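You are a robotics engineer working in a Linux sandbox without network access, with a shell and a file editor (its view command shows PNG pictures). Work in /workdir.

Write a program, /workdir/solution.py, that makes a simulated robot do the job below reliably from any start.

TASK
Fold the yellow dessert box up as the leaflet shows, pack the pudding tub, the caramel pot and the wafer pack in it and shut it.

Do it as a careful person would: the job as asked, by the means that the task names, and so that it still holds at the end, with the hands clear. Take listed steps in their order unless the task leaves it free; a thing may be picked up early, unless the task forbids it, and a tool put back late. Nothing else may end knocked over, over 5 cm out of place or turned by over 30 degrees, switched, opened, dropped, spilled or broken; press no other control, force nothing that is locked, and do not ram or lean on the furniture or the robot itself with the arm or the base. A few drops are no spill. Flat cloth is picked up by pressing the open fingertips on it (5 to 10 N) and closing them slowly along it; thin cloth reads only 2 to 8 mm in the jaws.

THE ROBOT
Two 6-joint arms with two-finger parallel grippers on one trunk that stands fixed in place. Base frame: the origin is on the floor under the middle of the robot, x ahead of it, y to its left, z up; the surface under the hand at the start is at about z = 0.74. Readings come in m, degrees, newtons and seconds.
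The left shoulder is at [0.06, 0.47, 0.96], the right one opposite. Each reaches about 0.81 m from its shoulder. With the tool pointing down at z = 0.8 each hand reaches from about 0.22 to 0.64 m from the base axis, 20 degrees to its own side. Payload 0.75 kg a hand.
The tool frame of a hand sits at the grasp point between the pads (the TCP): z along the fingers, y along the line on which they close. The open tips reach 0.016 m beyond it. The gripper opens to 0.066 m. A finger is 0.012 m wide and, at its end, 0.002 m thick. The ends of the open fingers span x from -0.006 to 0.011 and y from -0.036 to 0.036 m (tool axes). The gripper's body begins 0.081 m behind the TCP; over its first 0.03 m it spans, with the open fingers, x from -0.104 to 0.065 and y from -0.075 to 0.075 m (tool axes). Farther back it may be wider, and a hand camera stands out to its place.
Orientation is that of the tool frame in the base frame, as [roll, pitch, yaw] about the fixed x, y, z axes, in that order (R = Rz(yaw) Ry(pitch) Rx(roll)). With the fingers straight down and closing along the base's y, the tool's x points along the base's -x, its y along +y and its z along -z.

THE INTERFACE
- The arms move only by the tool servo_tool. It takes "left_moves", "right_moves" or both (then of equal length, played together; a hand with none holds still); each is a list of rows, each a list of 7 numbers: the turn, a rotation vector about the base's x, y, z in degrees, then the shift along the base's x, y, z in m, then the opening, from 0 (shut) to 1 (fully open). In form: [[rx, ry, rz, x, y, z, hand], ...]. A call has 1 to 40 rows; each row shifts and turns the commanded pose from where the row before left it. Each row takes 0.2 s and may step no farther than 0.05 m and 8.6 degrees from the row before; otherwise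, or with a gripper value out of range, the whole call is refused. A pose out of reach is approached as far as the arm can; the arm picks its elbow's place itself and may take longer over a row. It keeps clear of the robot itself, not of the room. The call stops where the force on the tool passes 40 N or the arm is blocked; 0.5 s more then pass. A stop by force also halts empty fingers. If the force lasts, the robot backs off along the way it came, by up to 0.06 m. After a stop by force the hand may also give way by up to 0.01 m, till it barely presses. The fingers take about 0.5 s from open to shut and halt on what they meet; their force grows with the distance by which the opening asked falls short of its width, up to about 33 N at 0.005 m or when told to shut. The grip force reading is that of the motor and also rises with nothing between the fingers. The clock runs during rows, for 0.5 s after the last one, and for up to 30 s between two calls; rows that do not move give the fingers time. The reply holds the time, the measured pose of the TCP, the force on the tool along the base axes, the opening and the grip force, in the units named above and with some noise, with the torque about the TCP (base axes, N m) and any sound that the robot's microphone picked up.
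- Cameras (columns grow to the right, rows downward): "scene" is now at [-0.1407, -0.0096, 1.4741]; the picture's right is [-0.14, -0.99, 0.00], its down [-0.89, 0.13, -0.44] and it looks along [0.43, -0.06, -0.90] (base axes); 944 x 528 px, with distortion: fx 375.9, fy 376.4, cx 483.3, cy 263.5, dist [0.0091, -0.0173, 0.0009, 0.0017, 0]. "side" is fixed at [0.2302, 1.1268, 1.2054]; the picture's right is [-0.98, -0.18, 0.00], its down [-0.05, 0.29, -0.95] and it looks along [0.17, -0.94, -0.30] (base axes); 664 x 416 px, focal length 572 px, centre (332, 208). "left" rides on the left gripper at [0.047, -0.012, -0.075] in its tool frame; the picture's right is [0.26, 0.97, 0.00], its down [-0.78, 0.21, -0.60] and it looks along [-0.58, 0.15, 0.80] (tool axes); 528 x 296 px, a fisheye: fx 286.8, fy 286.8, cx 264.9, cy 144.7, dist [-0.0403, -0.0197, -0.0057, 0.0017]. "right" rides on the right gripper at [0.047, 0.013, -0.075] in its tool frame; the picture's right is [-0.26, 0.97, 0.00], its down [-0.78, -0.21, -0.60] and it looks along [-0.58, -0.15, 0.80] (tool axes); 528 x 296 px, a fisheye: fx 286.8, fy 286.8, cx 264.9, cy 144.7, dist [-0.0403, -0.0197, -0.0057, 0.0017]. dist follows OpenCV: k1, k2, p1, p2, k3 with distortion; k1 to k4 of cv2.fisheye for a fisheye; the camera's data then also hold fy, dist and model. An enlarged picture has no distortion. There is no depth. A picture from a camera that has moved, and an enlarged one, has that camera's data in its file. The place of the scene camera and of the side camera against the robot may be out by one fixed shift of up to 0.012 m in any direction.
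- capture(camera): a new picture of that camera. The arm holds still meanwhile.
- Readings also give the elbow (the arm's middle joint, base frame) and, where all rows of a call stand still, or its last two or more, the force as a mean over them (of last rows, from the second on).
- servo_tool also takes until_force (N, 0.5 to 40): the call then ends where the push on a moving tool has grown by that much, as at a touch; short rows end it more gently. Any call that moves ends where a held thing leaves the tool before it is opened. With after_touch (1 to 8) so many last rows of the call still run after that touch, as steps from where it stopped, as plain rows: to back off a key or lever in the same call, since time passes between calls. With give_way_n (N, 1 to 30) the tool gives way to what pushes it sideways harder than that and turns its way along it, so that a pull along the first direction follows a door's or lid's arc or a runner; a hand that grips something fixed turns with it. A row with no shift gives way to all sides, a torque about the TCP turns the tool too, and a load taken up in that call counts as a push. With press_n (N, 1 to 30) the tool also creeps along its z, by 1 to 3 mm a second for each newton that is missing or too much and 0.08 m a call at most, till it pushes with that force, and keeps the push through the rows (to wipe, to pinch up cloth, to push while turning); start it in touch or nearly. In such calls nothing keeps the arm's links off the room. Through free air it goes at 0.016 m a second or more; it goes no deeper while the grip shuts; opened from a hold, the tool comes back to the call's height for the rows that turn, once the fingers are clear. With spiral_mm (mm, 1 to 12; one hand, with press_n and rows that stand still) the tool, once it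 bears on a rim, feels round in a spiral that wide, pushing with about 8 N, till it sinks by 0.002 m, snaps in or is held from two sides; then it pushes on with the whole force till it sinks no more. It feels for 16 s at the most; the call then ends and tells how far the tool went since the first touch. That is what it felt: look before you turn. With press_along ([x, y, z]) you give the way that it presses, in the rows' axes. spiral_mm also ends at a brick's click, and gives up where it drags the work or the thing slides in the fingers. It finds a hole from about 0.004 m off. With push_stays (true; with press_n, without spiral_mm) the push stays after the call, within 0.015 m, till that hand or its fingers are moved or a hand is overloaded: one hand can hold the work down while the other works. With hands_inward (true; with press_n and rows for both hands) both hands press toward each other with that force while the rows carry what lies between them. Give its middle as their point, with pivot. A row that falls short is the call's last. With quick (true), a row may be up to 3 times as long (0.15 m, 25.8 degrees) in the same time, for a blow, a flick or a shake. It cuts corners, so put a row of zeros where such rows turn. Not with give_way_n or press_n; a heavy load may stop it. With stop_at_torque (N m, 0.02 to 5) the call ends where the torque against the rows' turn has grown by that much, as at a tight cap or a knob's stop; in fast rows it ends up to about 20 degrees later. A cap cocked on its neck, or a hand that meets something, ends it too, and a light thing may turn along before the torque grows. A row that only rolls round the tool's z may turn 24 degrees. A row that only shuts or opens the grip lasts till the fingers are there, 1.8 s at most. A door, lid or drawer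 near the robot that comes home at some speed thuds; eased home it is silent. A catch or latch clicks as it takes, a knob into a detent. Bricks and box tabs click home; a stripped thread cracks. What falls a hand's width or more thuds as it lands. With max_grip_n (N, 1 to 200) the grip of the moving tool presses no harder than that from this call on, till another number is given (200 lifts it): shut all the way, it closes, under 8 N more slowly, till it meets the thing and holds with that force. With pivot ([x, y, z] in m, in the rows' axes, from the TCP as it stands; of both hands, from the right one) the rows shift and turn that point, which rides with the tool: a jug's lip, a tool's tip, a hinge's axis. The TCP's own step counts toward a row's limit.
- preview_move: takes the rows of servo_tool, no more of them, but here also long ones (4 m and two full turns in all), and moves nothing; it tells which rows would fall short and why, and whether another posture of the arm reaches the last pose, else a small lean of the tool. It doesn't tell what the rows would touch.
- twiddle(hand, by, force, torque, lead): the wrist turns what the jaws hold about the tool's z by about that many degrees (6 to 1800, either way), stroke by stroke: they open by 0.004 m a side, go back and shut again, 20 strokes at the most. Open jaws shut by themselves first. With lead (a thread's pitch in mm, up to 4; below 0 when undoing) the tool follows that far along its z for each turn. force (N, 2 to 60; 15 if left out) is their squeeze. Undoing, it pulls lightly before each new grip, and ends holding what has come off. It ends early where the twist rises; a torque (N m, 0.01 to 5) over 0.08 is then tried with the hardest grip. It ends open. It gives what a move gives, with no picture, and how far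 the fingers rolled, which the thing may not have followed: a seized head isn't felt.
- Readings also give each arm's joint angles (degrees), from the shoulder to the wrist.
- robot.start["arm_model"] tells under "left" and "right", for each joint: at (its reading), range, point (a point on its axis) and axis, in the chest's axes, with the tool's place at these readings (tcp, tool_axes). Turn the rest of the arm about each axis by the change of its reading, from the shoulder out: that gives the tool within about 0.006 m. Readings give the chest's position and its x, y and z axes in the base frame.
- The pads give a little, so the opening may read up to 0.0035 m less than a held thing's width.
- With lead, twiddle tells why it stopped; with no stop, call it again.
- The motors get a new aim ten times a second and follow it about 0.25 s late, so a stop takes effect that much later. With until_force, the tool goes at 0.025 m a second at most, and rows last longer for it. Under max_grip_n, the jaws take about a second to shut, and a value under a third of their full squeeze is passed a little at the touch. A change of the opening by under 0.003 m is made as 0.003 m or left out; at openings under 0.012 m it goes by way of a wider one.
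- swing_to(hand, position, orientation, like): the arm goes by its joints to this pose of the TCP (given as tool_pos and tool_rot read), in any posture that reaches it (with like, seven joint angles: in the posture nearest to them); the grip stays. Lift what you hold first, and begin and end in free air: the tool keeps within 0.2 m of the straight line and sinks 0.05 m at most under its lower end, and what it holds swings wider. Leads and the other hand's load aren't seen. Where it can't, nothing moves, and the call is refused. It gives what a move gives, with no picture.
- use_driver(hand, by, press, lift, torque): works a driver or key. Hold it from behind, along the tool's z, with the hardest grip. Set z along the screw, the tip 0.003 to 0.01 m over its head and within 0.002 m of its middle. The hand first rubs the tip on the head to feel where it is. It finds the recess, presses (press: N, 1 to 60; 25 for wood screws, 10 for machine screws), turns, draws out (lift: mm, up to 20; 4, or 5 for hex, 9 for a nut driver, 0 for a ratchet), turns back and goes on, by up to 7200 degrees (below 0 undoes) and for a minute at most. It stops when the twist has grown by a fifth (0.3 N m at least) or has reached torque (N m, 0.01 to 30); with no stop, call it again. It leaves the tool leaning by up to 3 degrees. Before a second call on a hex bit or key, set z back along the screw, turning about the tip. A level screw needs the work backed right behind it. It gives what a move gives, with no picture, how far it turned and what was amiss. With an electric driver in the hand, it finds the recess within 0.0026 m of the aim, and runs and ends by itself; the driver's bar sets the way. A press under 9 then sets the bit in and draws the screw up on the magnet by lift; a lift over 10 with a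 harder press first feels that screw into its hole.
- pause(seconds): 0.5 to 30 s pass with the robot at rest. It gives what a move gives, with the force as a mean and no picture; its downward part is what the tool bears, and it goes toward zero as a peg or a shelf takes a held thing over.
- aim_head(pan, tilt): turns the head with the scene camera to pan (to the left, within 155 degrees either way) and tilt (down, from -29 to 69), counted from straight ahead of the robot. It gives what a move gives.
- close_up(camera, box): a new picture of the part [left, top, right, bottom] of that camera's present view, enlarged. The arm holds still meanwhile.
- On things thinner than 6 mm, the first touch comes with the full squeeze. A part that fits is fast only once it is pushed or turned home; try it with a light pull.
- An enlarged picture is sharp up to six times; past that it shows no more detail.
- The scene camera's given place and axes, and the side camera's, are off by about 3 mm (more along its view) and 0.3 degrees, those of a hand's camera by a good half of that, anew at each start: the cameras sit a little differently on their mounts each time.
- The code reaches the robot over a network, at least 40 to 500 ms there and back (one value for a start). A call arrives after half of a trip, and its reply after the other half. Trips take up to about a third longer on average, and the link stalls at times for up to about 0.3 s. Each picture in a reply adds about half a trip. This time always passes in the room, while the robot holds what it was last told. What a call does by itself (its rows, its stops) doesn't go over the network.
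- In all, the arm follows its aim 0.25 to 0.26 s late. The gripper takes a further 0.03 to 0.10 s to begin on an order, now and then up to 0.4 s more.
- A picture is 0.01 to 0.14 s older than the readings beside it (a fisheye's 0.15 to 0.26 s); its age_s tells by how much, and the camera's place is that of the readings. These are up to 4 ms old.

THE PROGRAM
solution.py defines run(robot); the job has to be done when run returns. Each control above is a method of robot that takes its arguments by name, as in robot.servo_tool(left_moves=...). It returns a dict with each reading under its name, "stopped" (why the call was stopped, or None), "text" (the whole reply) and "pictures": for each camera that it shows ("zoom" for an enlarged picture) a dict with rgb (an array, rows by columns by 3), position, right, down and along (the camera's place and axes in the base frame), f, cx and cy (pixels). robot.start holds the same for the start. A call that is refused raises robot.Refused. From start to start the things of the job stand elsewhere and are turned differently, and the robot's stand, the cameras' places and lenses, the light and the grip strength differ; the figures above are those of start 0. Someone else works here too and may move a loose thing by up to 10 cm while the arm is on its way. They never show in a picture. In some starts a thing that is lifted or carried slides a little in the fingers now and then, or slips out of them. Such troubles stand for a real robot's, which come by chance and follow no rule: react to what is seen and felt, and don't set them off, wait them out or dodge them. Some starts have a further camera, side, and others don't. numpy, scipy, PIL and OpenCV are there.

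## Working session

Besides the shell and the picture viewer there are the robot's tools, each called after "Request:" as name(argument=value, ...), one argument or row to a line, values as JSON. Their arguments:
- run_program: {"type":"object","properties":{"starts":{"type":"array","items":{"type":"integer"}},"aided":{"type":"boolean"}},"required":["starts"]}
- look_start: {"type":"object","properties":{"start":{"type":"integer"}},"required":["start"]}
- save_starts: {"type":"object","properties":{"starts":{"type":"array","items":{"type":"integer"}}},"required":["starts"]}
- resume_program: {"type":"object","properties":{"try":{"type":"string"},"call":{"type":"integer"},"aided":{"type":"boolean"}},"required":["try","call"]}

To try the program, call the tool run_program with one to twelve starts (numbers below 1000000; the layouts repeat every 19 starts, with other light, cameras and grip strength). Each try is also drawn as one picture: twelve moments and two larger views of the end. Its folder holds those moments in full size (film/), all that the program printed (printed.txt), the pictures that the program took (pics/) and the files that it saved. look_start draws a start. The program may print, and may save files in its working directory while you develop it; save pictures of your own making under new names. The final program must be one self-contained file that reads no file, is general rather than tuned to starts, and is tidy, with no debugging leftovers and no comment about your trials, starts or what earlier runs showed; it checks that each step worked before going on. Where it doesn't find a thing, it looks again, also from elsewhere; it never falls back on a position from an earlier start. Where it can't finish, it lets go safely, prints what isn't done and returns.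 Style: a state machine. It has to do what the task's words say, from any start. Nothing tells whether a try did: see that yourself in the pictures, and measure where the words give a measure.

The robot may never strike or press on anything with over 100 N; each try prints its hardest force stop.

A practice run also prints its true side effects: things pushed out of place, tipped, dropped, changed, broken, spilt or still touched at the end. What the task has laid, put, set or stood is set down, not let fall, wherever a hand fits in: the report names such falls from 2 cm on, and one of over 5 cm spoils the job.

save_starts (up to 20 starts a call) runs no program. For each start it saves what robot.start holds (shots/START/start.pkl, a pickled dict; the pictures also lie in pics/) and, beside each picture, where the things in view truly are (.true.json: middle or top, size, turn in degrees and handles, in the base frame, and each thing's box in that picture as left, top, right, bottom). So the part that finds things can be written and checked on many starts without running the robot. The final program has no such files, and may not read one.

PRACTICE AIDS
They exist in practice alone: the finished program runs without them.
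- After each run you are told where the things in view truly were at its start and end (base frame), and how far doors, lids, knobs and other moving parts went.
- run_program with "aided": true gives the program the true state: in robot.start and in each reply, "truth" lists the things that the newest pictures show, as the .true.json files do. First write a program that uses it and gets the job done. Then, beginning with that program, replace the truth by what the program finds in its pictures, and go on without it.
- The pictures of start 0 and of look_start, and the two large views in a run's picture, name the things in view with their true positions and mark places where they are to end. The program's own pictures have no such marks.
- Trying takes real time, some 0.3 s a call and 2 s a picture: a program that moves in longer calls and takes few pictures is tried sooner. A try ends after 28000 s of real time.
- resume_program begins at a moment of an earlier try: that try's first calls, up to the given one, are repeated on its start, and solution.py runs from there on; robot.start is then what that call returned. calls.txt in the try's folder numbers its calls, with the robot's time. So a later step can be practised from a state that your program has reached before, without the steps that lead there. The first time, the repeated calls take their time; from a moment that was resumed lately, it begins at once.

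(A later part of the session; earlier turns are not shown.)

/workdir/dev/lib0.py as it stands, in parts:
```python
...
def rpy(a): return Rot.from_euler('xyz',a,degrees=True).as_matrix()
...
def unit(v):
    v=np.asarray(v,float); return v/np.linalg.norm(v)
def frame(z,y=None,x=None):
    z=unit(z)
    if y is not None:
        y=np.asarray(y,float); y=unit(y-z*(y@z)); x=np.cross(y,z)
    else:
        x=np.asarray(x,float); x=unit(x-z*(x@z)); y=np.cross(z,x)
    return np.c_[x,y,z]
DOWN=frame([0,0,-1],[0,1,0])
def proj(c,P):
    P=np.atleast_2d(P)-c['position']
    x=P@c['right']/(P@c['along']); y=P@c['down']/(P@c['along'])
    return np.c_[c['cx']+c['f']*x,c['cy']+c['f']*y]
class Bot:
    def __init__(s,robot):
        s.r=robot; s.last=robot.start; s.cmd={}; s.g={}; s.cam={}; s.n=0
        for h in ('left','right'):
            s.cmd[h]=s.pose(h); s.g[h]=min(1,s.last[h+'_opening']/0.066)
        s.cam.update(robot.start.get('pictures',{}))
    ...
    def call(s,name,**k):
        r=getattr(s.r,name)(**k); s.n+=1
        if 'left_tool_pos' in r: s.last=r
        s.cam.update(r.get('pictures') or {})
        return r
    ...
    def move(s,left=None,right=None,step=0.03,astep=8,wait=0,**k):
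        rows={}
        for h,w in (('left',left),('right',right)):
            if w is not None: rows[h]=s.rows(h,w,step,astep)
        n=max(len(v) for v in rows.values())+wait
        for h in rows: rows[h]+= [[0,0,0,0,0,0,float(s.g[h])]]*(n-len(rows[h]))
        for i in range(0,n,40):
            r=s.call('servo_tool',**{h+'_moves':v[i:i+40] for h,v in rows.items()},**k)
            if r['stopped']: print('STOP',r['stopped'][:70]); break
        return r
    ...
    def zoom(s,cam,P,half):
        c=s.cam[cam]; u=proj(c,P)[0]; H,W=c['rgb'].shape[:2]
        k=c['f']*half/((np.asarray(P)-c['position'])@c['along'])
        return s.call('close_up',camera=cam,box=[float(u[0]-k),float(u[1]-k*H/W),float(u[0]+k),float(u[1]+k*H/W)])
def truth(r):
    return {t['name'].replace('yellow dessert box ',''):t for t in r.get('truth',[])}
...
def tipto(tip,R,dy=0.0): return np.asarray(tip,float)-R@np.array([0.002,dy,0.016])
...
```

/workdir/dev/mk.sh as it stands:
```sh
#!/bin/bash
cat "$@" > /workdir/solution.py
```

View /tmp/m.png

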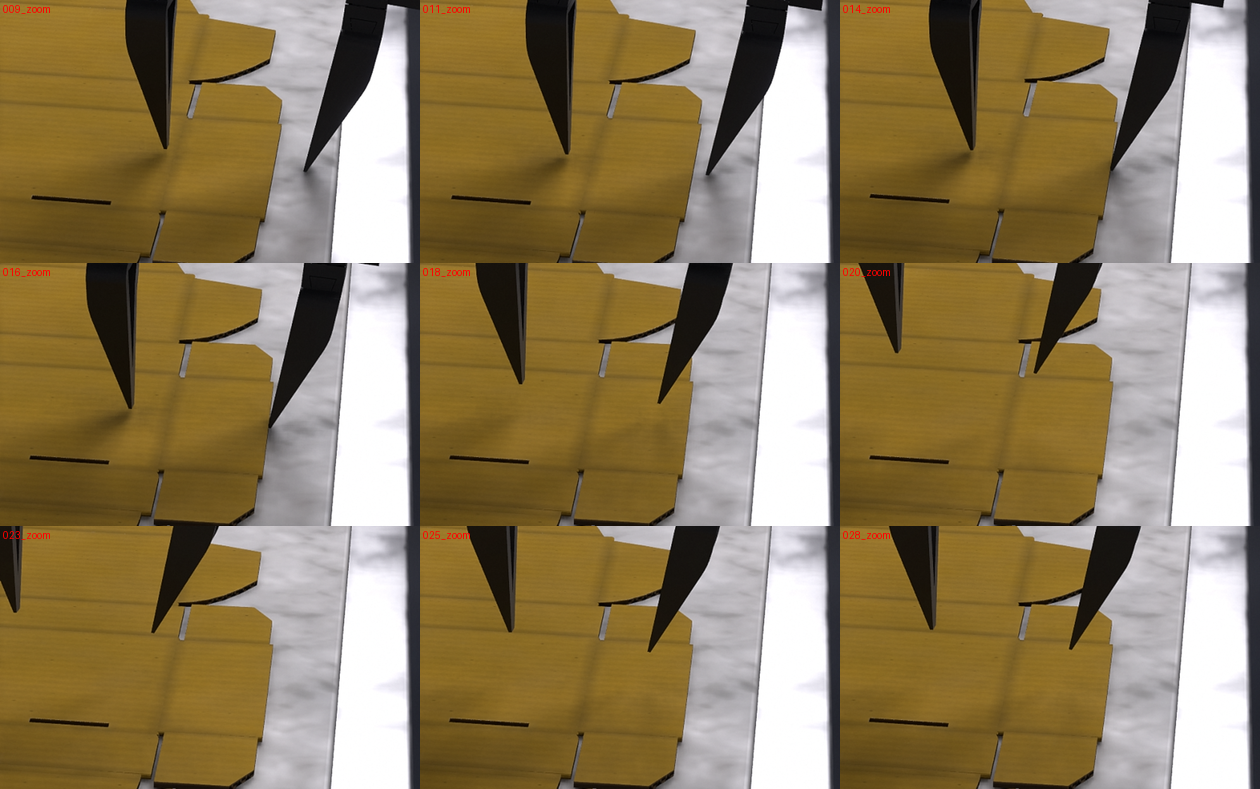

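```bash
cd /workdir/dev && cat > kin.py <<'E'
def skew(a): return np.array([[0,-a[2],a[1]],[a[2],0,-a[0]],[-a[1],a[0],0]])
def axrot(a,t):
    K=skew(a); return np.eye(3)+np.sin(t)*K+(1-np.cos(t))*K@K
def logR(R): return Rot.from_matrix(R).as_rotvec()
JI=[0,1,3,4,5,6]
class Kin:
    def __init__(s,start,h):
        m=start['arm_model'][h]; c=np.array(start['chest position'])
        s.q0=np.radians(np.array(m['at'])[JI]); s.lim=np.radians(np.array(m['range'])[JI])
        s.pt=np.array(m['point'])[JI]+c; s.ax=np.array([unit(m['axis'][i]) for i in JI])
        s.p0=np.array(m['tcp'])+c; s.R0=Rot.from_matrix(np.array(m['tool_axes']).T).as_matrix()
    def fk(s,q,full=False):
        R=np.eye(3); t=np.zeros(3); P=[]; A=[]
        for i in range(6):
            P.append(R@s.pt[i]+t); A.append(R@s.ax[i])
            Ri=axrot(s.ax[i],q[i]-s.q0[i]); t=t+R@(s.pt[i]-Ri@s.pt[i]); R=R@Ri
        p=R@s.p0+t
        if not full: return p,R@s.R0
        P=np.array(P);A=np.array(A)
        return p,R@s.R0,np.vstack([np.cross(A,p-P).T,A.T]),P
    def ik(s,p,R,q,n=40):
        q=np.array(q,float)
        for _ in range(n):
            p1,R1,J,_=s.fk(q,True); e=np.r_[p-p1,0.2*logR(R@R1.T)]; J[3:]*=0.2
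            if e@e<1e-12: break
            d=np.linalg.solve(J.T@J+(1e-6+0.02*(e@e))*np.eye(6),J.T@e)
            q=np.clip(q+d*min(1,0.3/np.abs(d).max()),s.lim[:,0],s.lim[:,1])
        return q,np.sqrt(e@e)
E
cat > e4.py <<'E'
def run(robot):
    b=Bot(robot); rng=np.random.default_rng(1); log=[]
    K={h:Kin(robot.start,h) for h in ('left','right')}
    q={h:K[h].q0.copy() for h in K}
    def rec(tag):
        log.append((tag,{h:q[h].copy() for h in K},{k:v for k,v in b.last.items() if k not in('pictures','arm_model')}))
    for pl,pr,zl,zr in [([0.36,0.2,0.9],[0.36,-0.2,0.9],[0,0,-1],[0,0,-1]),([0.45,0.12,0.87],[0.45,-0.14,0.87],[0.1,-0.6,-1],[0.1,0.6,-1]),([0.33,0.3,0.93],[0.33,-0.3,0.93],[0.4,-0.3,-1],[0.4,0.3,-1])]:
        b.move(left=[(pl,frame(zl,x=[-1,0,0]),0)],right=[(pr,frame(zr,x=[-1,0,0]),0)])
        for h in K: q[h]=K[h].ik(*b.cmd[h],q[h])[0]
        rec('go'); qc={h:q[h].copy() for h in K}
        for i in range(22):
            for h in K: q[h]=qc[h]+np.radians(rng.uniform(-1,1,6)*np.array([2,2,2.5,4,4,4]))
            b.move(**{h:[K[h].fk(q[h])] for h in K},step=0.012,astep=3); rec('j')
            if i%7==0: b.call('pause',seconds=2); rec('p')
    pickle.dump((log,{k:v for k,v in robot.start.items() if k!='pictures'}),open('log.pkl','wb'))
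E
./mk.sh lib0.py kin.py e4.py
```

```text
(no output)
```

Request:
run_program(
  starts=[0,21],
)

```text
start 0: the program ran to its end; ended at 118 s after 81 calls; force stops 0; side effects: none; picture: runs/008_start0/film.png
truly, at the start (base frame, m): yellow dessert box middle [0.397, -0.026, 0.757], turned 180.0 degrees; pudding tub middle [0.434, 0.217, 0.772], turned -55.0 degrees; yellow dessert box inside top [0.397, -0.028, 0.759], turned 180.0 degrees; caramel pot middle [0.306, 0.31, 0.772], turned 4.0 degrees; wafer pack middle [0.524, 0.146, 0.772], turned -74.0 degrees; yellow dessert box back wall middle [0.396, -0.117, 0.757], turned to -0.0 degrees (shut 90.0, open 0.0); yellow dessert box right back ear middle [0.28, -0.115, 0.757], turned to 0.0 degrees (shut 90.0, open 0.0); yellow dessert box inner wall middle [0.398, 0.119, 0.757], turned to 0.0 degrees (shut 90.0, open 0.0); yellow dessert box right side middle [0.281, -0.025, 0.757], turned to 0.0 degrees (shut 90.0, open 0.0); yellow dessert box wall top middle [0.398, 0.092, 0.757], turned to -0.0 degrees (shut 90.0, open 0.0); white prep board middle [0.397, -0.028, 0.748], turned -90.0 degrees; yellow dessert box right lid wing middle [0.29, -0.204, 0.757], turned to 0.0 degrees (shut 90.0, open 0.0); yellow dessert box lid middle [0.395, -0.202, 0.757], turned to 0.0 degrees (shut 90.0, open 0.0); yellow dessert box right front ear middle [0.282, 0.067, 0.757], turned to -0.0 degrees (shut 90.0, open 0.0); yellow dessert box front wall middle [0.397, 0.065, 0.757], turned to -0.0 degrees (shut 90.0, open 0.0); yellow dessert box left back ear middle [0.511, -0.117, 0.757], turned to 0.0 degrees (shut 90.0, open 0.0)
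truly, at the end (base frame, m): yellow dessert box middle [0.397, -0.026, 0.757], turned 180.0 degrees; pudding tub middle [0.434, 0.217, 0.772], turned -55.0 degrees; yellow dessert box inside top [0.397, -0.028, 0.759], turned 180.0 degrees; caramel pot middle [0.306, 0.31, 0.772], turned 4.0 degrees; wafer pack middle [0.524, 0.146, 0.772], turned -74.0 degrees; yellow dessert box lid flap middle [0.394, -0.283, 0.757], turned to 0.0 degrees (shut 90.0, open 0.0); yellow dessert box right lid wing middle [0.29, -0.204, 0.757], turned to 0.0 degrees (shut 90.0, open 0.0); yellow dessert box lid middle [0.395, -0.202, 0.757], turned to 0.0 degrees (shut 90.0, open 0.0); yellow dessert box left lid wing middle [0.5, -0.206, 0.757], turned to 0.0 degrees (shut 90.0, open 0.0); yellow dessert box inner wall middle [0.398, 0.119, 0.757], turned to 0.0 degrees (shut 90.0, open 0.0); yellow dessert box back wall middle [0.396, -0.117, 0.757], turned to -0.0 degrees (shut 90.0, open 0.0); yellow dessert box right back ear middle [0.28, -0.115, 0.757], turned to 0.0 degrees (shut 90.0, open 0.0); yellow dessert box wall top middle [0.398, 0.092, 0.757], turned to -0.0 degrees (shut 90.0, open 0.0); yellow dessert box right front ear middle [0.282, 0.067, 0.757], turned to -0.0 degrees (shut 90.0, open 0.0); yellow dessert box front wall middle [0.397, 0.065, 0.757], turned to -0.0 degrees (shut 90.0, open 0.0); yellow dessert box left back ear middle [0.511, -0.117, 0.757], turned to 0.0 degrees (shut 90.0, open 0.0)
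truly, parts that move: yellow dessert box back wall turns from 90 (shut) to 0 (open) degrees: -0 at the start, -0 to -0 on the way, -0 at the end; yellow dessert box right back ear turns from 90 (shut) to 0 (open) degrees: 0 at the start, 0 to 0 on the way, 0 at the end; yellow dessert box inner wall turns from 90 (shut) to 0 (open) degrees: 0 at the start, 0 to 0 on the way, 0 at the end; yellow dessert box right side turns from 90 (shut) to 0 (open) degrees: 0 at the start, 0 to 0 on the way, 0 at the end; yellow dessert box wall top turns from 90 (shut) to 0 (open) degrees: -0 at the start, -0 to -0 on the way, -0 at the end; yellow dessert box right lid wing turns from 90 (shut) to 0 (open) degrees: 0 at the start, 0 to 0 on the way, 0 at the end; yellow dessert box lid turns from 90 (shut) to 0 (open) degrees: 0 at the start, 0 to 0 on the way, 0 at the end; yellow dessert box right front ear turns from 90 (shut) to 0 (open) degrees: -0 at the start, -0 to -0 on the way, -0 at the end

start 21: the program ran to its end; ended at 132 s after 81 calls; force stops 0; side effects: none; picture: runs/008_start21/film.png
truly, at the start (base frame, m): yellow dessert box middle [0.442, -0.164, 0.757], turned 180.0 degrees; pudding tub middle [0.337, 0.179, 0.772], turned -54.0 degrees; yellow dessert box inside top [0.442, -0.165, 0.759], turned 180.0 degrees; caramel pot middle [0.503, 0.067, 0.772], turned -61.0 degrees; wafer pack middle [0.466, 0.203, 0.772], turned 122.0 degrees; yellow dessert box right front ear middle [0.327, -0.071, 0.757], turned to -0.0 degrees (shut 90.0, open 0.0); yellow dessert box right side middle [0.327, -0.163, 0.757], turned to 0.0 degrees (shut 90.0, open 0.0); yellow dessert box front wall middle [0.442, -0.073, 0.757],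 turned to -0.0 degrees (shut 90.0, open 0.0); yellow dessert box wall top middle [0.442, -0.045, 0.757], turned to -0.0 degrees (shut 90.0, open 0.0); yellow dessert box inner wall middle [0.443, -0.019, 0.757], turned to 0.0 degrees (shut 90.0, open 0.0); white prep board middle [0.442, -0.165, 0.748], turned -90.0 degrees; yellow dessert box right back ear middle [0.327, -0.254, 0.757], turned to 0.0 degrees (shut 90.0, open 0.0); yellow dessert box back wall middle [0.442, -0.254, 0.757], turned to -0.0 degrees (shut 90.0, open 0.0); yellow dessert box left front ear middle [0.558, -0.071, 0.757], turned to -0.0 degrees (shut 90.0, open 0.0); yellow dessert box left side middle [0.558, -0.164, 0.757], turned to 0.0 degrees (shut 90.0, open 0.0); yellow dessert box right lid wing middle [0.337, -0.343, 0.757], turned to 0.0 degrees (shut 90.0, open 0.0)
truly, at the end (base frame, m): yellow dessert box middle [0.442, -0.164, 0.757], turned 180.0 degrees; pudding tub middle [0.337, 0.179, 0.772], turned -54.0 degrees; yellow dessert box inside top [0.442, -0.165, 0.759], turned 180.0 degrees; caramel pot middle [0.503, 0.067, 0.772], turned -61.0 degrees; wafer pack middle [0.466, 0.203, 0.772], turned 122.0 degrees; yellow dessert box right lid wing middle [0.337, -0.343, 0.757], turned to 0.0 degrees (shut 90.0, open 0.0); yellow dessert box right back ear middle [0.327, -0.254, 0.757], turned to 0.0 degrees (shut 90.0, open 0.0); yellow dessert box lid middle [0.442, -0.34, 0.757], turned to 0.0 degrees (shut 90.0, open 0.0); yellow dessert box back wall middle [0.442, -0.254, 0.757], turned to -0.0 degrees (shut 90.0, open 0.0); yellow dessert box right side middle [0.327, -0.163, 0.757], turned to 0.0 degrees (shut 90.0, open 0.0); yellow dessert box lid flap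 middle [0.442, -0.421, 0.757], turned to 0.0 degrees (shut 90.0, open 0.0); white prep board middle [0.442, -0.165, 0.748], turned -90.0 degrees; yellow dessert box left lid wing middle [0.547, -0.343, 0.757], turned to 0.0 degrees (shut 90.0, open 0.0); yellow dessert box left back ear middle [0.557, -0.254, 0.757], turned to 0.0 degrees (shut 90.0, open 0.0); yellow dessert box right front ear middle [0.327, -0.071, 0.757], turned to -0.0 degrees (shut 90.0, open 0.0); yellow dessert box front wall middle [0.442, -0.073, 0.757], turned to -0.0 degrees (shut 90.0, open 0.0)
truly, parts that move: yellow dessert box right front ear turns from 90 (shut) to 0 (open) degrees: -0 at the start, -0 to -0 on the way, -0 at the end; yellow dessert box right side turns from 90 (shut) to 0 (open) degrees: 0 at the start, 0 to 0 on the way, 0 at the end; yellow dessert box front wall turns from 90 (shut) to 0 (open) degrees: -0 at the start, -0 to -0 on the way, -0 at the end; yellow dessert box wall top turns from 90 (shut) to 0 (open) degrees: -0 at the start, -0 to -0 on the way, -0 at the end; yellow dessert box inner wall turns from 90 (shut) to 0 (open) degrees: 0 at the start, 0 to 0 on the way, 0 at the end; yellow dessert box right back ear turns from 90 (shut) to 0 (open) degrees: 0 at the start, 0 to 0 on the way, 0 at the end; yellow dessert box back wall turns from 90 (shut) to 0 (open) degrees: -0 at the start, -0 to -0 on the way, -0 at the end; yellow dessert box left front ear turns from 90 (shut) to 0 (open) degrees: -0 at the start, -0 to -0 on the way, -0 at the end
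```

```bash
cd /workdir/dev; ls ../runs/008_start0; cat > an4.py <<'E'
exec(open('lib0.py').read()); exec(open('kin.py').read())
import glob
np.set_printoptions(precision=2)
for d in ['008_start0','008_start21']:
  log,st=pickle.load(open(glob.glob(f'../runs/{d}/**/log.pkl',recursive=True)[0],'rb'))
  for h in ('left','right'):
    K=Kin(st,h); E=[];T=[];D=[];tags=[];fe=[];qp=None;Q=[]
    for tag,q,r in log:
        p=np.array(r[h+'_tool_pos']); R=rpy(r[h+'_tool_rot'])
        qm=np.radians(np.array(r[h+'_joint angles'])[JI])
        p1,R1,J,_=K.fk(qm,True); fe.append(np.r_[(p1-p)*1000,np.degrees(logR(R1@R.T))])
        qm=K.ik(p,R,qm)[0]
        E.append(np.degrees(q[h]-qm)); T.append(J.T@np.r_[r[h+'_contact_force'],r[h+'_ft_torque']]); tags.append(tag)
        D.append(np.degrees(qm-qp) if qp is not None else np.zeros(6)); qp=qm; Q.append(qm)
    E,T,D,fe=map(np.array,(E,T,D,fe)); tags=np.array(tags)
    print(d,h,'fk err',fe.std(0),fe.mean(0))
    for j in range(6):
        A=np.c_[np.radians(E[:,j]),np.ones(len(E))]; c=np.linalg.lstsq(A,T[:,j],rcond=None)[0]
        up=(tags=='j')&(D[:,j]>0.4); dn=(tags=='j')&(D[:,j]<-0.4)
        print(f'  j{j} kp {c[0]:7.1f} off {c[1]:5.2f} res {np.std(A@c-T[:,j]):.2f} | lag up {E[up,j].mean():5.2f}+-{E[up,j].std():.2f} dn {E[dn,j].mean():5.2f}+-{E[dn,j].std():.2f} | creep {np.abs(D[tags=="p",j]).mean():.2f}', ' by pose', [(round(float(E[k*27:k*27+27][up[k*27:k*27+27],j].mean()),2),round(float(E[k*27:k*27+27][dn[k*27:k*27+27],j].mean()),2)) for k in range(3)])
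E
python3 an4.py
```

```text
calls.txt
film
film.png
log.pkl
pics
printed.txt
solution.py
008_start0 left fk err [0.27 0.18 0.25 0.05 0.06 0.06] [-0.01 -0.01  0.09  0.    0.01  0.01]
  j0 kp   -52.1 off  0.05 res 0.40 | lag up  0.37+-0.21 dn -0.28+-0.16 | creep 0.07  by pose [(0.34, -0.32), (0.25, -0.33), (0.51, -0.18)]
  j1 kp   -83.1 off  0.34 res 0.97 | lag up  0.59+-0.19 dn -0.48+-0.42 | creep 0.07  by pose [(0.54, -0.49), (0.43, -1.07), (0.71, -0.1)]
  j2 kp  -181.8 off -1.32 res 1.40 | lag up  0.08+-0.35 dn -0.94+-0.30 | creep 0.10  by pose [(-0.03, -0.82), (-0.26, -1.21), (0.43, -0.69)]
  j3 kp   -10.3 off -0.08 res 0.23 | lag up -0.10+-0.25 dn -0.49+-0.29 | creep 0.15  by pose [(0.12, -0.25), (-0.18, -0.55), (-0.27, -0.67)]
  j4 kp    -7.2 off  0.03 res 1.14 | lag up  0.24+-0.37 dn  0.04+-0.35 | creep 0.07  by pose [(0.19, 0.07), (0.63, 0.41), (-0.09, -0.36)]
  j5 kp    -5.2 off  0.03 res 0.07 | lag up  0.54+-0.44 dn  0.07+-0.39 | creep 0.13  by pose [(0.28, -0.23), (0.56, 0.03), (0.71, 0.36)]
008_start0 right fk err [0.23 0.23 0.32 0.05 0.06 0.05] [-0.03 -0.01  0.11 -0.    0.01  0.01]
  j0 kp   -40.1 off  0.16 res 0.37 | lag up  0.43+-0.22 dn -0.05+-0.16 | creep 0.03  by pose [(0.47, -0.09), (0.43, -0.04), (0.36, -0.02)]
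  j1 kp   -56.4 off  0.94 res 0.84 | lag up  1.22+-0.31 dn  0.18+-0.55 | creep 0.03  by pose [(1.17, 0.07), (0.83, -0.67), (1.47, 0.69)]
  j2 kp  -133.6 off -1.09 res 1.42 | lag up -0.19+-0.42 dn -0.86+-0.29 | creep 0.12  by pose [(-0.35, -0.85), (-0.53, -1.19), (0.32, -0.58)]
  j3 kp    -4.9 off -0.06 res 0.18 | lag up -0.49+-0.42 dn -0.86+-0.43 | creep 0.12  by pose [(-0.17, -0.45), (-0.8, -0.99), (-0.52, -1.16)]
  j4 kp     5.1 off  0.03 res 1.02 | lag up -0.08+-0.45 dn -0.31+-0.47 | creep 0.09  by pose [(0.05, -0.12), (0.35, 0.1), (-0.65, -0.89)]
  j5 kp    -3.7 off  0.05 res 0.09 | lag up  0.70+-0.57 dn  0.27+-0.41 | creep 0.13  by pose [(0.6, -0.07), (0.85, 0.27), (0.62, 0.54)]
008_start21 left fk err [0.24 0.25 0.29 0.05 0.05 0.05] [-0.02 -0.13  0.03  0.    0.01 -0.  ]
  j0 kp   -38.7 off  0.12 res 0.43 | lag up  0.41+-0.27 dn -0.08+-0.13 | creep 0.05  by pose [(0.27, -0.15), (0.26, -0.06), (0.69, -0.02)]
  j1 kp   -61.4 off  0.93 res 0.89 | lag up  1.13+-0.29 dn  0.04+-0.60 | creep 0.08  by pose [(1.18, -0.22), (0.71, -0.64), (1.38, 0.67)]
  j2 kp  -145.2 off -2.38 res 1.37 | lag up -0.63+-0.35 dn -1.38+-0.33 | creep 0.09  by pose [(-0.59, -1.43), (-0.95, -1.73), (-0.28, -1.03)]
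  j3 kp    -5.3 off -0.08 res 0.20 | lag up -0.40+-0.38 dn -0.72+-0.37 | creep 0.09  by pose [(-0.06, -0.29), (-0.62, -0.84), (-0.52, -1.04)]
  j4 kp    -0.2 off  0.02 res 1.09 | lag up  0.28+-0.48 dn  0.01+-0.39 | creep 0.06  by pose [(0.42, 0.07), (0.74, 0.36), (-0.24, -0.49)]
  j5 kp    -3.5 off  0.03 res 0.09 | lag up  0.73+-0.43 dn  0.43+-0.49 | creep 0.10  by pose [(0.34, -0.04), (0.75, 0.61), (1.09, 0.76)]
008_start21 right fk err [0.25 0.24 0.29 0.05 0.05 0.05] [ 0.05 -0.08 -0.03 -0.   -0.01 -0.  ]
  j0 kp   -40.3 off  0.16 res 0.42 | lag up  0.37+-0.19 dn -0.05+-0.18 | creep 0.03  by pose [(0.37, -0.05), (0.29, -0.14), (0.43, 0.07)]
  j1 kp   -49.1 off  0.96 res 0.92 | lag up  1.36+-0.37 dn  0.17+-0.50 | creep 0.03  by pose [(1.29, -0.05), (0.86, -0.48), (1.65, 0.69)]
  j2 kp  -136.7 off -1.50 res 1.43 | lag up -0.23+-0.43 dn -1.07+-0.33 | creep 0.09  by pose [(-0.25, -0.94), (-0.67, -1.44), (0.24, -0.85)]
  j3 kp    -6.4 off -0.13 res 0.20 | lag up -0.57+-0.46 dn -0.87+-0.43 | creep 0.09  by pose [(-0.11, -0.49), (-0.84, -1.27), (-0.82, -0.94)]
  j4 kp    11.0 off  0.06 res 1.12 | lag up  0.05+-0.50 dn -0.26+-0.55 | creep 0.06  by pose [(0.2, -0.13), (0.52, 0.27), (-0.5, -0.93)]
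  j5 kp    -1.8 off  0.01 res 0.09 | lag up  0.86+-0.39 dn  0.58+-0.52 | creep 0.09  by pose [(0.66, 0.09), (0.95, 0.53), (0.91, 1.03)]
```

```bash
cd /workdir/dev && cat > an5.py <<'E'
exec(open('lib0.py').read()); exec(open('kin.py').read())
import glob
from scipy.optimize import least_squares
np.set_printoptions(precision=2)
for d in ['008_start0','008_start21']:
  log,st=pickle.load(open(glob.glob(f'../runs/{d}/**/log.pkl',recursive=True)[0],'rb'))
  for h in ('left','right'):
    K=Kin(st,h); Qm=[];Qc=[];Js=[];W=[];tags=[];Rc=[];Ps=[]
    for tag,q,r in log:
        p=np.array(r[h+'_tool_pos']); R=rpy(r[h+'_tool_rot'])
        qm=K.ik(p,R,np.radians(np.array(r[h+'_joint angles'])[JI]))[0]
        _,Rr,J,P=K.fk(q[h],True); Qm.append(qm);Qc.append(q[h]);Js.append(J);tags.append(tag);W.append(np.r_[r[h+'_contact_force'],r[h+'_ft_torque']]);Rc.append(Rr);Ps.append(P)
    Qm,Qc,Js,W,Rc,Ps=map(np.array,(Qm,Qc,Js,W,Rc,Ps)); tags=np.array(tags)
    D=np.degrees(np.diff(Qm,axis=0,prepend=Qm[:1])); Ji=np.linalg.inv(Js)
    ok=(tags=='j')[:,None]&(np.abs(D)>0.5)
    def lag(x):
        off=np.c_[np.tile(x[:3]/1000,(len(Qm),1)),Rc@np.radians(x[3:6])]
        return np.degrees(Qc+np.einsum('nij,nj->ni',Ji,off)-Qm)
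    def res(x): return (lag(x)-np.sign(D)*x[6:12]-np.r_[0,x[12:14],0,0,0])[ok]
    s=least_squares(res,np.zeros(14)); x=s.x
    rr=np.where(ok,lag(x)-np.sign(D)*x[6:12]-np.r_[0,x[12:14],0,0,0],np.nan)
    print(d,h,'off mm',x[:3],'deg',x[3:6],'start rot',np.degrees(logR(K.R0.T@DOWN)),'band',x[6:12],'bias',x[12:14],'res',np.nanstd(rr,0))
    E=np.radians(lag(x))
    T=np.einsum('nji,nj->ni',Js[:,:3],W[:,:3]); T2=np.einsum('nji,nj->ni',Js,W)
    for TT in (T,T2):
        o=[]
        for j in range(3):
            A=np.c_[E[:,j],np.ones(len(E))]; c=np.linalg.lstsq(A,TT[:,j],rcond=None)[0]; o.append((round(c[0]),round(c[1],2),round(np.std(A@c-TT[:,j]),2)))
        print('    ',[tuple(map(float,a)) for a in o])
E
python3 an5.py
```

```text
008_start0 left off mm [ 0.73 -0.22  6.66] deg [ 0.69 -0.76  0.05] start rot [ 0.77 -0.92 -0.15] band [0.31 0.47 0.49 0.17 0.1  0.3 ] bias [-0.96 -0.28] res [0.16 0.27 0.2  0.23 0.19 0.33]
     [(-56.0, -0.03, 0.4), (-89.0, -1.26, 0.98), (-231.0, -1.11, 1.11)]
     [(-55.0, -0.04, 0.4), (-91.0, -1.27, 0.98), (-233.0, -1.1, 1.09)]
008_start0 right off mm [-0.5   0.61 10.11] deg [-1.07 -0.78 -0.01] start rot [-1.02 -0.79  0.4 ] band [0.24 0.45 0.37 0.14 0.12 0.31] bias [-0.91 -0.3 ] res [0.21 0.29 0.22 0.29 0.18 0.44]
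     [(-37.0, 0.11, 0.39), (-69.0, -0.87, 0.86), (-219.0, -1.02, 1.1)]
     [(-41.0, 0.1, 0.37), (-69.0, -0.85, 0.84), (-218.0, -0.99, 1.11)]
008_start21 left off mm [-0.95  1.06  6.66] deg [ 0.76 -0.63  0.05] start rot [ 0.94 -0.77 -0.17] band [0.24 0.54 0.39 0.13 0.17 0.18] bias [-0.77 -0.41] res [0.16 0.38 0.18 0.26 0.22 0.31]
     [(-49.0, -0.01, 0.44), (-72.0, -0.68, 0.88), (-199.0, -1.27, 1.13)]
     [(-48.0, -0.01, 0.43), (-73.0, -0.66, 0.88), (-201.0, -1.26, 1.12)]
008_start21 right off mm [-0.43  0.28 10.27] deg [-1.12 -0.85 -0.14] start rot [-0.99 -0.78  0.34] band [0.2  0.54 0.45 0.12 0.19 0.23] bias [-0.96 -0.32] res [0.17 0.31 0.25 0.27 0.24 0.35]
     [(-37.0, 0.05, 0.42), (-57.0, -0.65, 0.94), (-197.0, -1.15, 1.15)]
     [(-39.0, 0.06, 0.43), (-57.0, -0.61, 0.93), (-197.0, -1.12, 1.15)]
```

```bash
cd /workdir/dev
cat > rect.py <<'E'
exec(open('lib0.py').read())
def load(f):
    c=json.load(open(f+'.json')); c={k:(np.array(v) if isinstance(v,list) else v) for k,v in c.items()}
    c['rgb']=cv2.imread(f+'.png')[:,:,::-1]; return c
S=3600
u,v=np.meshgrid(np.arange(0.15,-0.15,-1/S),np.arange(0.19,-0.29,-1/S),indexing='ij')
out=[]
yaw=np.radians(-0.5)
for f in ['010','011']:
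    c=load(f'../runs/002_start0/pics/{f}_zoom')
    P=np.c_[0.397+u.ravel()*np.cos(yaw)-v.ravel()*np.sin(yaw),-0.026+u.ravel()*np.sin(yaw)+v.ravel()*np.cos(yaw),np.full(u.size,0.759)]
    m=proj(c,P).reshape(u.shape+(2,)).astype(np.float32)
    out.append(cv2.remap(np.ascontiguousarray(c['rgb']),m,None,cv2.INTER_CUBIC))
im=np.where((v>-0.055)[...,None],out[0],out[1])
cv2.imwrite('/tmp/rect.png',im[:,:,::-1])
hsv=cv2.cvtColor(im,cv2.COLOR_RGB2HSV); mask=((hsv[...,1]>130)&(hsv[...,0]>12)&(hsv[...,0]<35)&(hsv[...,2]>85)).astype(np.uint8)
cs,_=cv2.findContours(mask,cv2.RETR_CCOMP,cv2.CHAIN_APPROX_NONE)
for k in cs:
    if cv2.contourArea(k)>300:
        a=cv2.approxPolyDP(k,2.5,True)[:,0]
        print([(round(float(150-y/S*1000),1),round(float(190-x/S*1000),1)) for x,y in a])
E
python3 rect.py
```

```text
[(86.4, 165.3), (70.6, 165.6), (67.2, 168.3), (38.3, 168.6), (35.8, 168.3), (33.9, 165.8), (-29.7, 165.6), (-32.2, 166.1), (-34.7, 168.6), (-64.4, 168.9), (-68.9, 165.8), (-85.6, 165.6), (-88.9, 113.9), (-92.8, 113.6), (-93.3, 70.3), (-91.9, 64.7), (-93.1, 64.2), (-93.3, 61.7), (-95.0, 62.2), (-94.4, 71.9), (-95.3, 71.9), (-95.6, 75.8), (-94.7, 77.2), (-95.6, 80.6), (-94.4, 80.8), (-94.4, 83.6), (-95.6, 84.7), (-94.4, 84.7), (-94.4, 87.5), (-95.3, 87.8), (-94.4, 88.6), (-94.4, 91.4), (-95.3, 91.7), (-95.0, 93.1), (-94.4, 92.2), (-94.4, 95.0), (-95.3, 95.3), (-95.3, 96.4), (-94.4, 96.1), (-94.4, 98.9), (-95.3, 99.2), (-95.3, 100.8), (-94.4, 100.3), (-94.4, 102.8), (-95.3, 103.1), (-94.4, 106.7), (-95.3, 105.6), (-95.3, 108.3), (-94.4, 108.3), (-94.2, 111.1), (-94.7, 110.6), (-95.3, 111.9), (-94.2, 111.9), (-95.3, 114.2), (-95.6, 121.1), (-128.1, 121.1), (-138.1, 101.4), (-138.3, 62.2), (-140.8, 61.1), (-140.0, 60.6), (-140.8, -66.9), (-138.9, -67.8), (-139.2, -101.4), (-129.4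, -121.7), (-96.7, -121.9), (-95.8, -109.7), (-96.1, -68.6), (-94.2, -67.8), (-92.2, -70.8), (-92.8, -118.9), (-89.2, -120.3), (-89.7, -125.3), (-95.6, -126.4), (-102.5, -130.6), (-112.5, -140.8), (-120.6, -153.1), (-128.3, -168.3), (-128.9, -219.4), (-90.6, -235.3), (-89.7, -241.9), (-83.6, -243.9), (-71.9, -281.9), (69.2, -282.5), (81.1, -244.2), (86.7, -242.5), (87.2, -236.4), (126.7, -220.0), (126.7, -168.6), (118.9, -153.3), (111.1, -141.4), (100.3, -130.6), (93.9, -126.7), (88.9, -125.6), (87.5, -121.1), (88.3, -119.7), (91.9, -118.6), (91.7, -70.8), (93.1, -67.8), (95.6, -68.6), (95.3, -122.5), (128.1, -122.5), (138.1, -103.1), (138.1, -68.6), (140.0, -66.9), (140.8, 1.1), (140.6, 60.6), (138.6, 61.9), (139.2, 100.6), (128.9, 120.3), (96.7, 120.3), (96.1, 61.4), (93.3, 61.4), (92.8, 64.4), (94.2, 66.4), (95.0, 73.6), (95.0, 112.2), (94.2, 113.1), (91.1, 112.8), (90.0, 114.2), (87.5, 164.4)]
[(-31.4, 59.2), (-32.2, 55.3), (-67.8, 55.6), (-68.9, 56.9), (-67.8, 60.0), (-65.3, 60.3), (-31.9, 60.0)]
[(70.3, 55.8), (69.4, 55.0), (37.2, 55.0), (33.6, 55.8), (33.3, 59.2), (69.4, 59.7)]
```

View /tmp/rect.png

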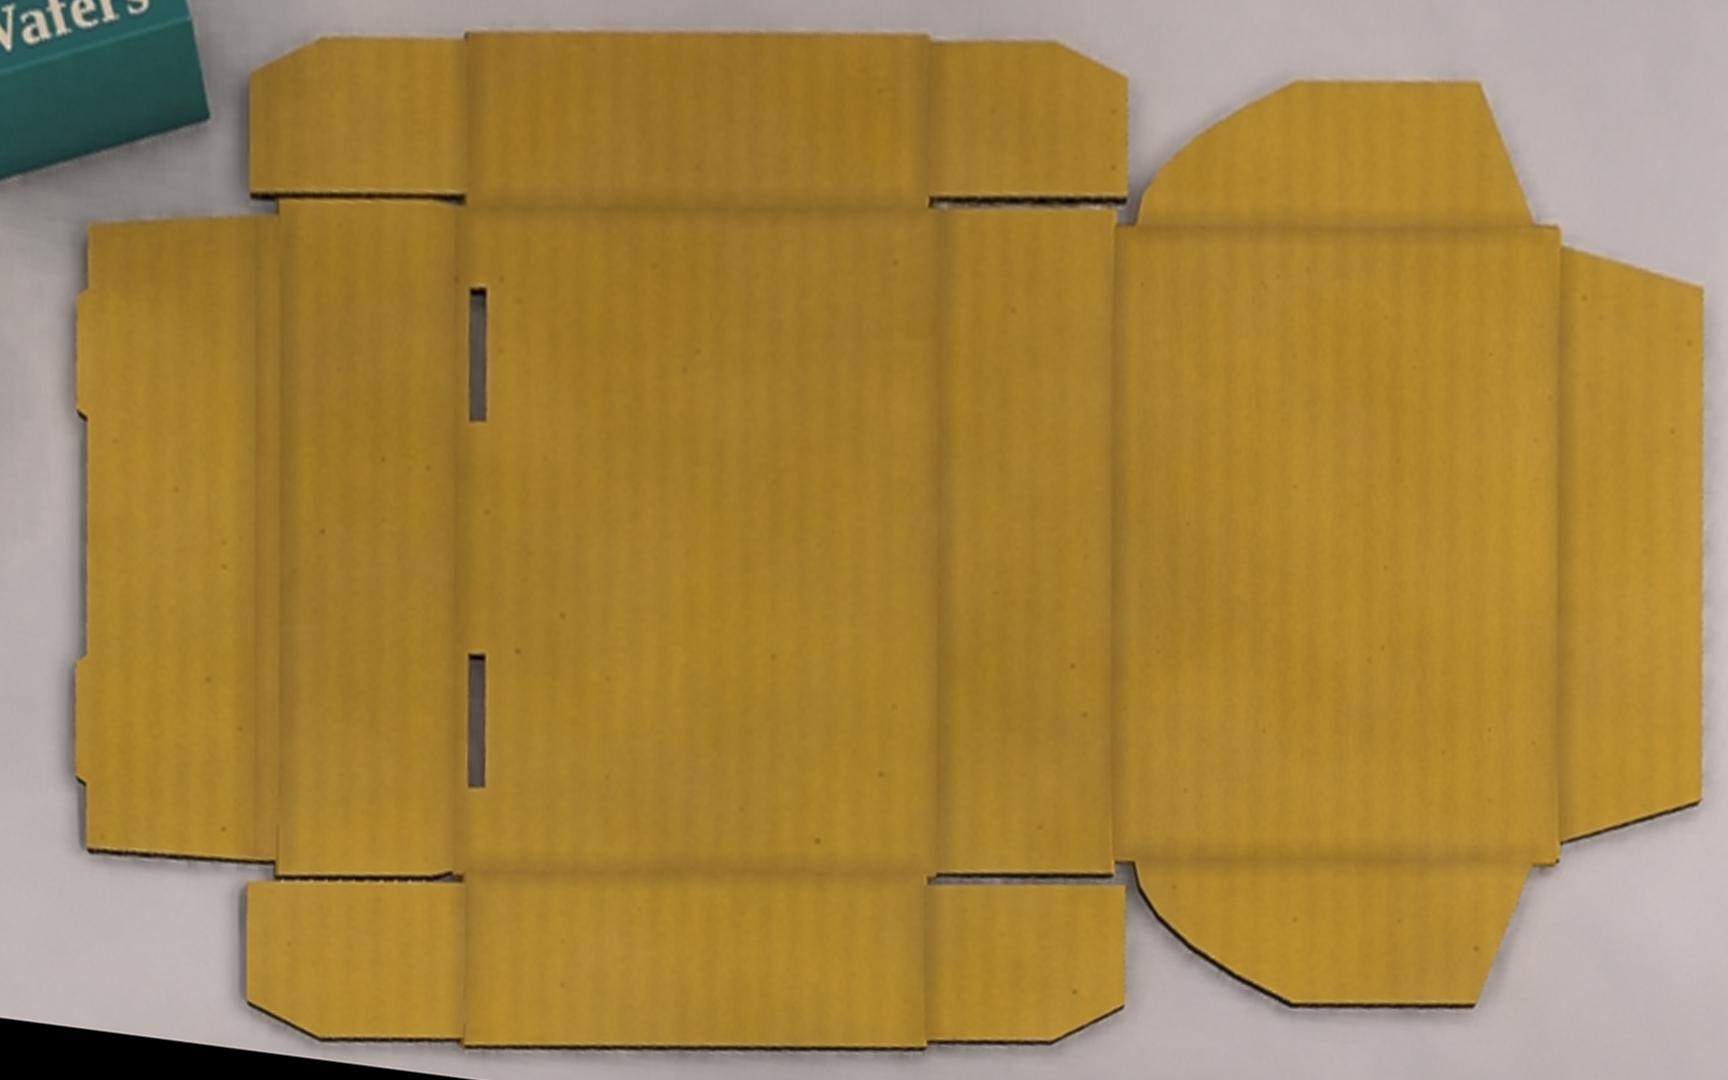

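```bash
cd /workdir/dev && python3 - <<'E'
import json,numpy as np,glob,collections
A=collections.defaultdict(list)
for s in range(19):
    T={}
    for f in glob.glob(f'/workdir/shots/{s}/pics/*.true.json'):
        for t in json.load(open(f))['things']: T[t['name'].replace('yellow dessert box ','')]=t
    c=np.array(T['yellow dessert box']['centre'])
    ax=[t for k,t in T.items() if k in('lid flap','lid','inner wall','wall top','front wall','back wall')]
    yaw=-np.polyfit([t['centre'][1] for t in ax],[t['centre'][0] for t in ax],1)[0]
    R=np.array([[np.cos(yaw),np.sin(yaw),0],[-np.sin(yaw),np.cos(yaw),0],[0,0,1]])
    for k,t in T.items():
        if 'pivot' in t: A[k].append(np.r_[R@(t['pivot']-c),R@(t['centre']-c)]*1000)
    A['board'].append(np.r_[R@(T['white prep board']['centre']-c),0,0,0]*1000)
for k in sorted(A): print(k,len(A[k]),np.round(np.mean(A[k],0),1))
E
cat > bot.py <<'E'
BAND=np.radians([0.25,0.5,0.42,0.15,0.15,0.25]); SAG=np.radians([0,-0.9,-0.3,0,0,0])
class Arm:
    def __init__(s,start,h):
        s.h=h; s.k=Kin(start,h); s.q=s.k.q0.copy(); s.lag=np.zeros(6); s.trim=np.zeros(6); s.push=np.zeros(3); s.g=1.0
        s.want=s.k.fk(s.q); s.cmd=s.k.fk(s.q+SAG)
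    def rows(s,wps,step,astep):
        out=[]
        for w in wps:
            p0,R0=s.want; f0=s.push.copy()
            p1=np.asarray(w['p'],float) if w.get('p') is not None else p0; R1=w['R'] if w.get('R') is not None else R0
            f1=np.asarray(w['f'],float) if w.get('f') is not None else f0
            g0=s.g; g1=w['g'] if w.get('g') is not None else g0
            v=logR(R1@R0.T); st=w.get('step',step)
            n=int(max(w.get('n',1),np.ceil(np.linalg.norm(p1+f1-p0-f0)/st-1e-6),np.ceil(np.degrees(np.linalg.norm(v))/astep-1e-6)))
            for i in range(1,n+1):
                t=i/n; s.want=(p0+(p1-p0)*t,Rot.from_rotvec(v*t).as_matrix()@R0); s.push=f0+(f1-f0)*t; s.g=g0+(g1-g0)*t if w.get('slow') else g1
                q,e=s.k.ik(*s.want,s.q)
                if e>0.002: print('IK MISS',s.h,round(e,4),np.degrees(q))
                s.lag=np.clip(s.lag+4*(q-s.q),-BAND,BAND); s.q=q
                out.append(s.row())
        return out
    def row(s):
        p,R=s.k.fk(s.q+SAG+s.trim+s.lag); p=p+s.push
        r=[*map(float,np.degrees(logR(R@s.cmd[1].T))),*map(float,p-s.cmd[0]),float(s.g)]; s.cmd=(p,R)
        return r
class Bot:
    def __init__(s,robot):
        s.r=robot; s.last=robot.start; s.cam=dict(robot.start.get('pictures',{})); s.n=0
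        s.a={h:Arm(robot.start,h) for h in('left','right')}
    def pose(s,h): return np.array(s.last[h+'_tool_pos']),rpy(s.last[h+'_tool_rot'])
    def qm(s,h): return s.a[h].k.ik(*s.pose(h),np.radians(np.array(s.last[h+'_joint angles'])[JI]))[0]
    def call(s,name,**k):
        r=getattr(s.r,name)(**k); s.n+=1
        if 'left_tool_pos' in r: s.last=r
        s.cam.update(r.get('pictures') or {})
        return r
    def swing(s,h,p,R):
        a=s.a[h]; q=a.k.ik(np.array(p),R,a.q,200)[0]; a.q=q; a.want=(np.array(p,float),R); a.lag[:]=0; a.push[:]=0; a.trim[:]=0
        a.cmd=a.k.fk(q+SAG)
        s.call('swing_to',hand=h,position=a.cmd[0].tolist(),orientation=Rot.from_matrix(a.cmd[1]).as_euler('xyz',degrees=True).tolist(),like=np.insert(np.degrees(q),2,0).tolist())
    def send(s,rows,wait=0,**k):
        n=max(len(v) for v in rows.values())+wait
        for h in rows: rows[h]+= [[0,0,0,0,0,0,float(s.a[h].g)]]*(n-len(rows[h]))
        for i in range(0,n,40):
            r=s.call('servo_tool',**{h+'_moves':v[i:i+40] for h,v in rows.items()},**k)
            for l in r['text'].split('\n'):
                if ':' not in l or not l.startswith(('left','right','time','chest','head')) or 'out of reach' in l: print('  !',s.n,l[:200])
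            if r['stopped']: break
        return r
    def move(s,left=None,right=None,step=0.03,astep=7,wait=0,**k):
        return s.send({h:s.a[h].rows(w,step,astep) for h,w in(('left',left),('right',right)) if w is not None},wait,**k)
    def go(s,h,p=None,R=None,g=None,f=None,**k): return s.move(**{h:[dict(p=p,R=R,g=g,f=f)]},**k)
    def by(s,h,d,**k): return s.go(h,s.a[h].want[0]+d,**k)
    def settle(s,*hs,tol=0.0012,n=3):
        for _ in range(n):
            rows={}
            for h in hs:
                a=s.a[h]
                if np.linalg.norm(s.pose(h)[0]-a.want[0])<tol: continue
                e=a.q-s.qm(h); lag=np.clip(a.lag+6*e,-BAND,BAND)
                a.trim+=e*0.8; a.lag=a.lag+0.6*(lag-a.lag); rows[h]=[a.row()]
            if not rows: break
            s.send(rows,wait=1)
    def rep(s,h,tag=''):
        p,R=s.pose(h); pc,Rc=s.a[h].want
        print(f'[{s.n}]',tag,h,'err',np.round((p-pc)*1000,1),'rot',np.round(np.degrees(logR(R@Rc.T)),1),'F',s.last[h+'_contact_force'],'op',s.last[h+'_opening'])
    def zoom(s,cam,P,half):
        c=s.cam[cam]; u=proj(c,P)[0]; H,W=c['rgb'].shape[:2]
        k=c['f']*half/((np.asarray(P)-c['position'])@c['along'])
        return s.call('close_up',camera=cam,box=[float(u[0]-k),float(u[1]-k*H/W),float(u[0]+k),float(u[1]+k*H/W)])
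def show(r):
    T=truth(r); b=T.get('yellow dessert box')
    print('   T',(b['centre'],b['yaw'],b['tilt']) if b else '',{k:t['now'] for k,t in T.items() if 'now' in t and abs(t['now'])>0.4})
E
cat > e5.py <<'E'
def run(robot):
    b=Bot(robot)
    RL=frame([-0.1,-0.3,-1],x=[-1,0,0]); RR=frame([0,1,-1],y=[0,1,1])
    b.swing('left',[0.38,0.12,0.9],RL); b.swing('right',[0.39,-0.3,0.9],RR); b.rep('left'); b.rep('right')
    b.call('aim_head',pan=-5,tilt=55); b.call('capture',camera='scene')
    b.move(left=[dict(p=tipto([0.42,0.0,0.775],RL),g=0)],right=[dict(p=tipto([0.394,-0.315,0.772],RR,-0.034),g=1)]); b.rep('left'); b.rep('right')
    b.settle('left','right'); b.rep('left'); b.rep('right')
    b.by('left',[0,0,-0.02],f=[0,0,-0.008],step=0.006); b.rep('left')
    b.by('right',[0,0,-0.019],step=0.004); b.rep('right')
    C=[0.394,-0.29,0.77]
    show(b.zoom('scene',C,0.1))
    for d in ([0,0.018,0],[0,0.008,0],[0,0.008,0.004],[0,0.004,0.01],[0,0.01,0.012]):
        b.by('right',d,step=0.004); b.rep('right'); show(b.zoom('scene',C,0.1))
    b.by('right',[0,-0.05,0.03]); show(b.zoom('scene',C,0.1))
    b.by('right',[0,0,0.1])
    b.by('left',[-0.042,0,0],step=0.006); b.rep('left'); show(b.zoom('scene',[0.35,-0.03,0.76],0.25))
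    RR=frame([0.05,0.2,-1],y=[-1,0,0])
    b.go('right',[0.28,-0.1,0.9],RR)
    r=robot.preview_move(right_moves=[[0,0,0,-0.04,0.07,-0.14,1]]); print(r['text'][-300:])
E
./mk.sh lib0.py kin.py bot.py e5.py
```

```text
back wall 19 [ -0.1 -66.7   0.    0.1 -90.7   0. ]
board 19 [-0.  -1.7 -9.   0.   0.   0. ]
front wall 18 [-0.1 66.6  0.  -0.  90.7  0. ]
inner wall 17 [1.000e-01 1.214e+02 0.000e+00 1.000e-01 1.451e+02 0.000e+00]
left back ear 6 [116.2 -63.3   0.  115.1 -90.5   0. ]
left front ear 5 [116.4  63.3   0.  115.9  92.3   0. ]
left lid wing 1 [  87.2 -176.9    0.   105.2 -179.7    0. ]
left side 16 [ 9.170e+01  1.000e-01  0.000e+00  1.158e+02 -0.000e+00  0.000e+00]
lid 15 [ 1.000e-01 -1.147e+02  0.000e+00 -0.000e+00 -1.764e+02  0.000e+00]
lid flap 1 [-0.00e+00 -2.38e+02  0.00e+00  2.00e-01 -2.57e+02  0.00e+00]
right back ear 19 [-116.3  -63.3    0.  -115.5  -90.4    0. ]
right front ear 18 [-116.3   63.2    0.  -115.6   92.4    0. ]
right lid wing 18 [ -87.  -176.6    0.  -104.9 -179.     0. ]
right side 19 [-9.140e+01  1.000e-01  0.000e+00 -1.158e+02  1.000e-01  0.000e+00]
wall top 18 [  0.  114.5   0.    0.  118.2   0. ]
```

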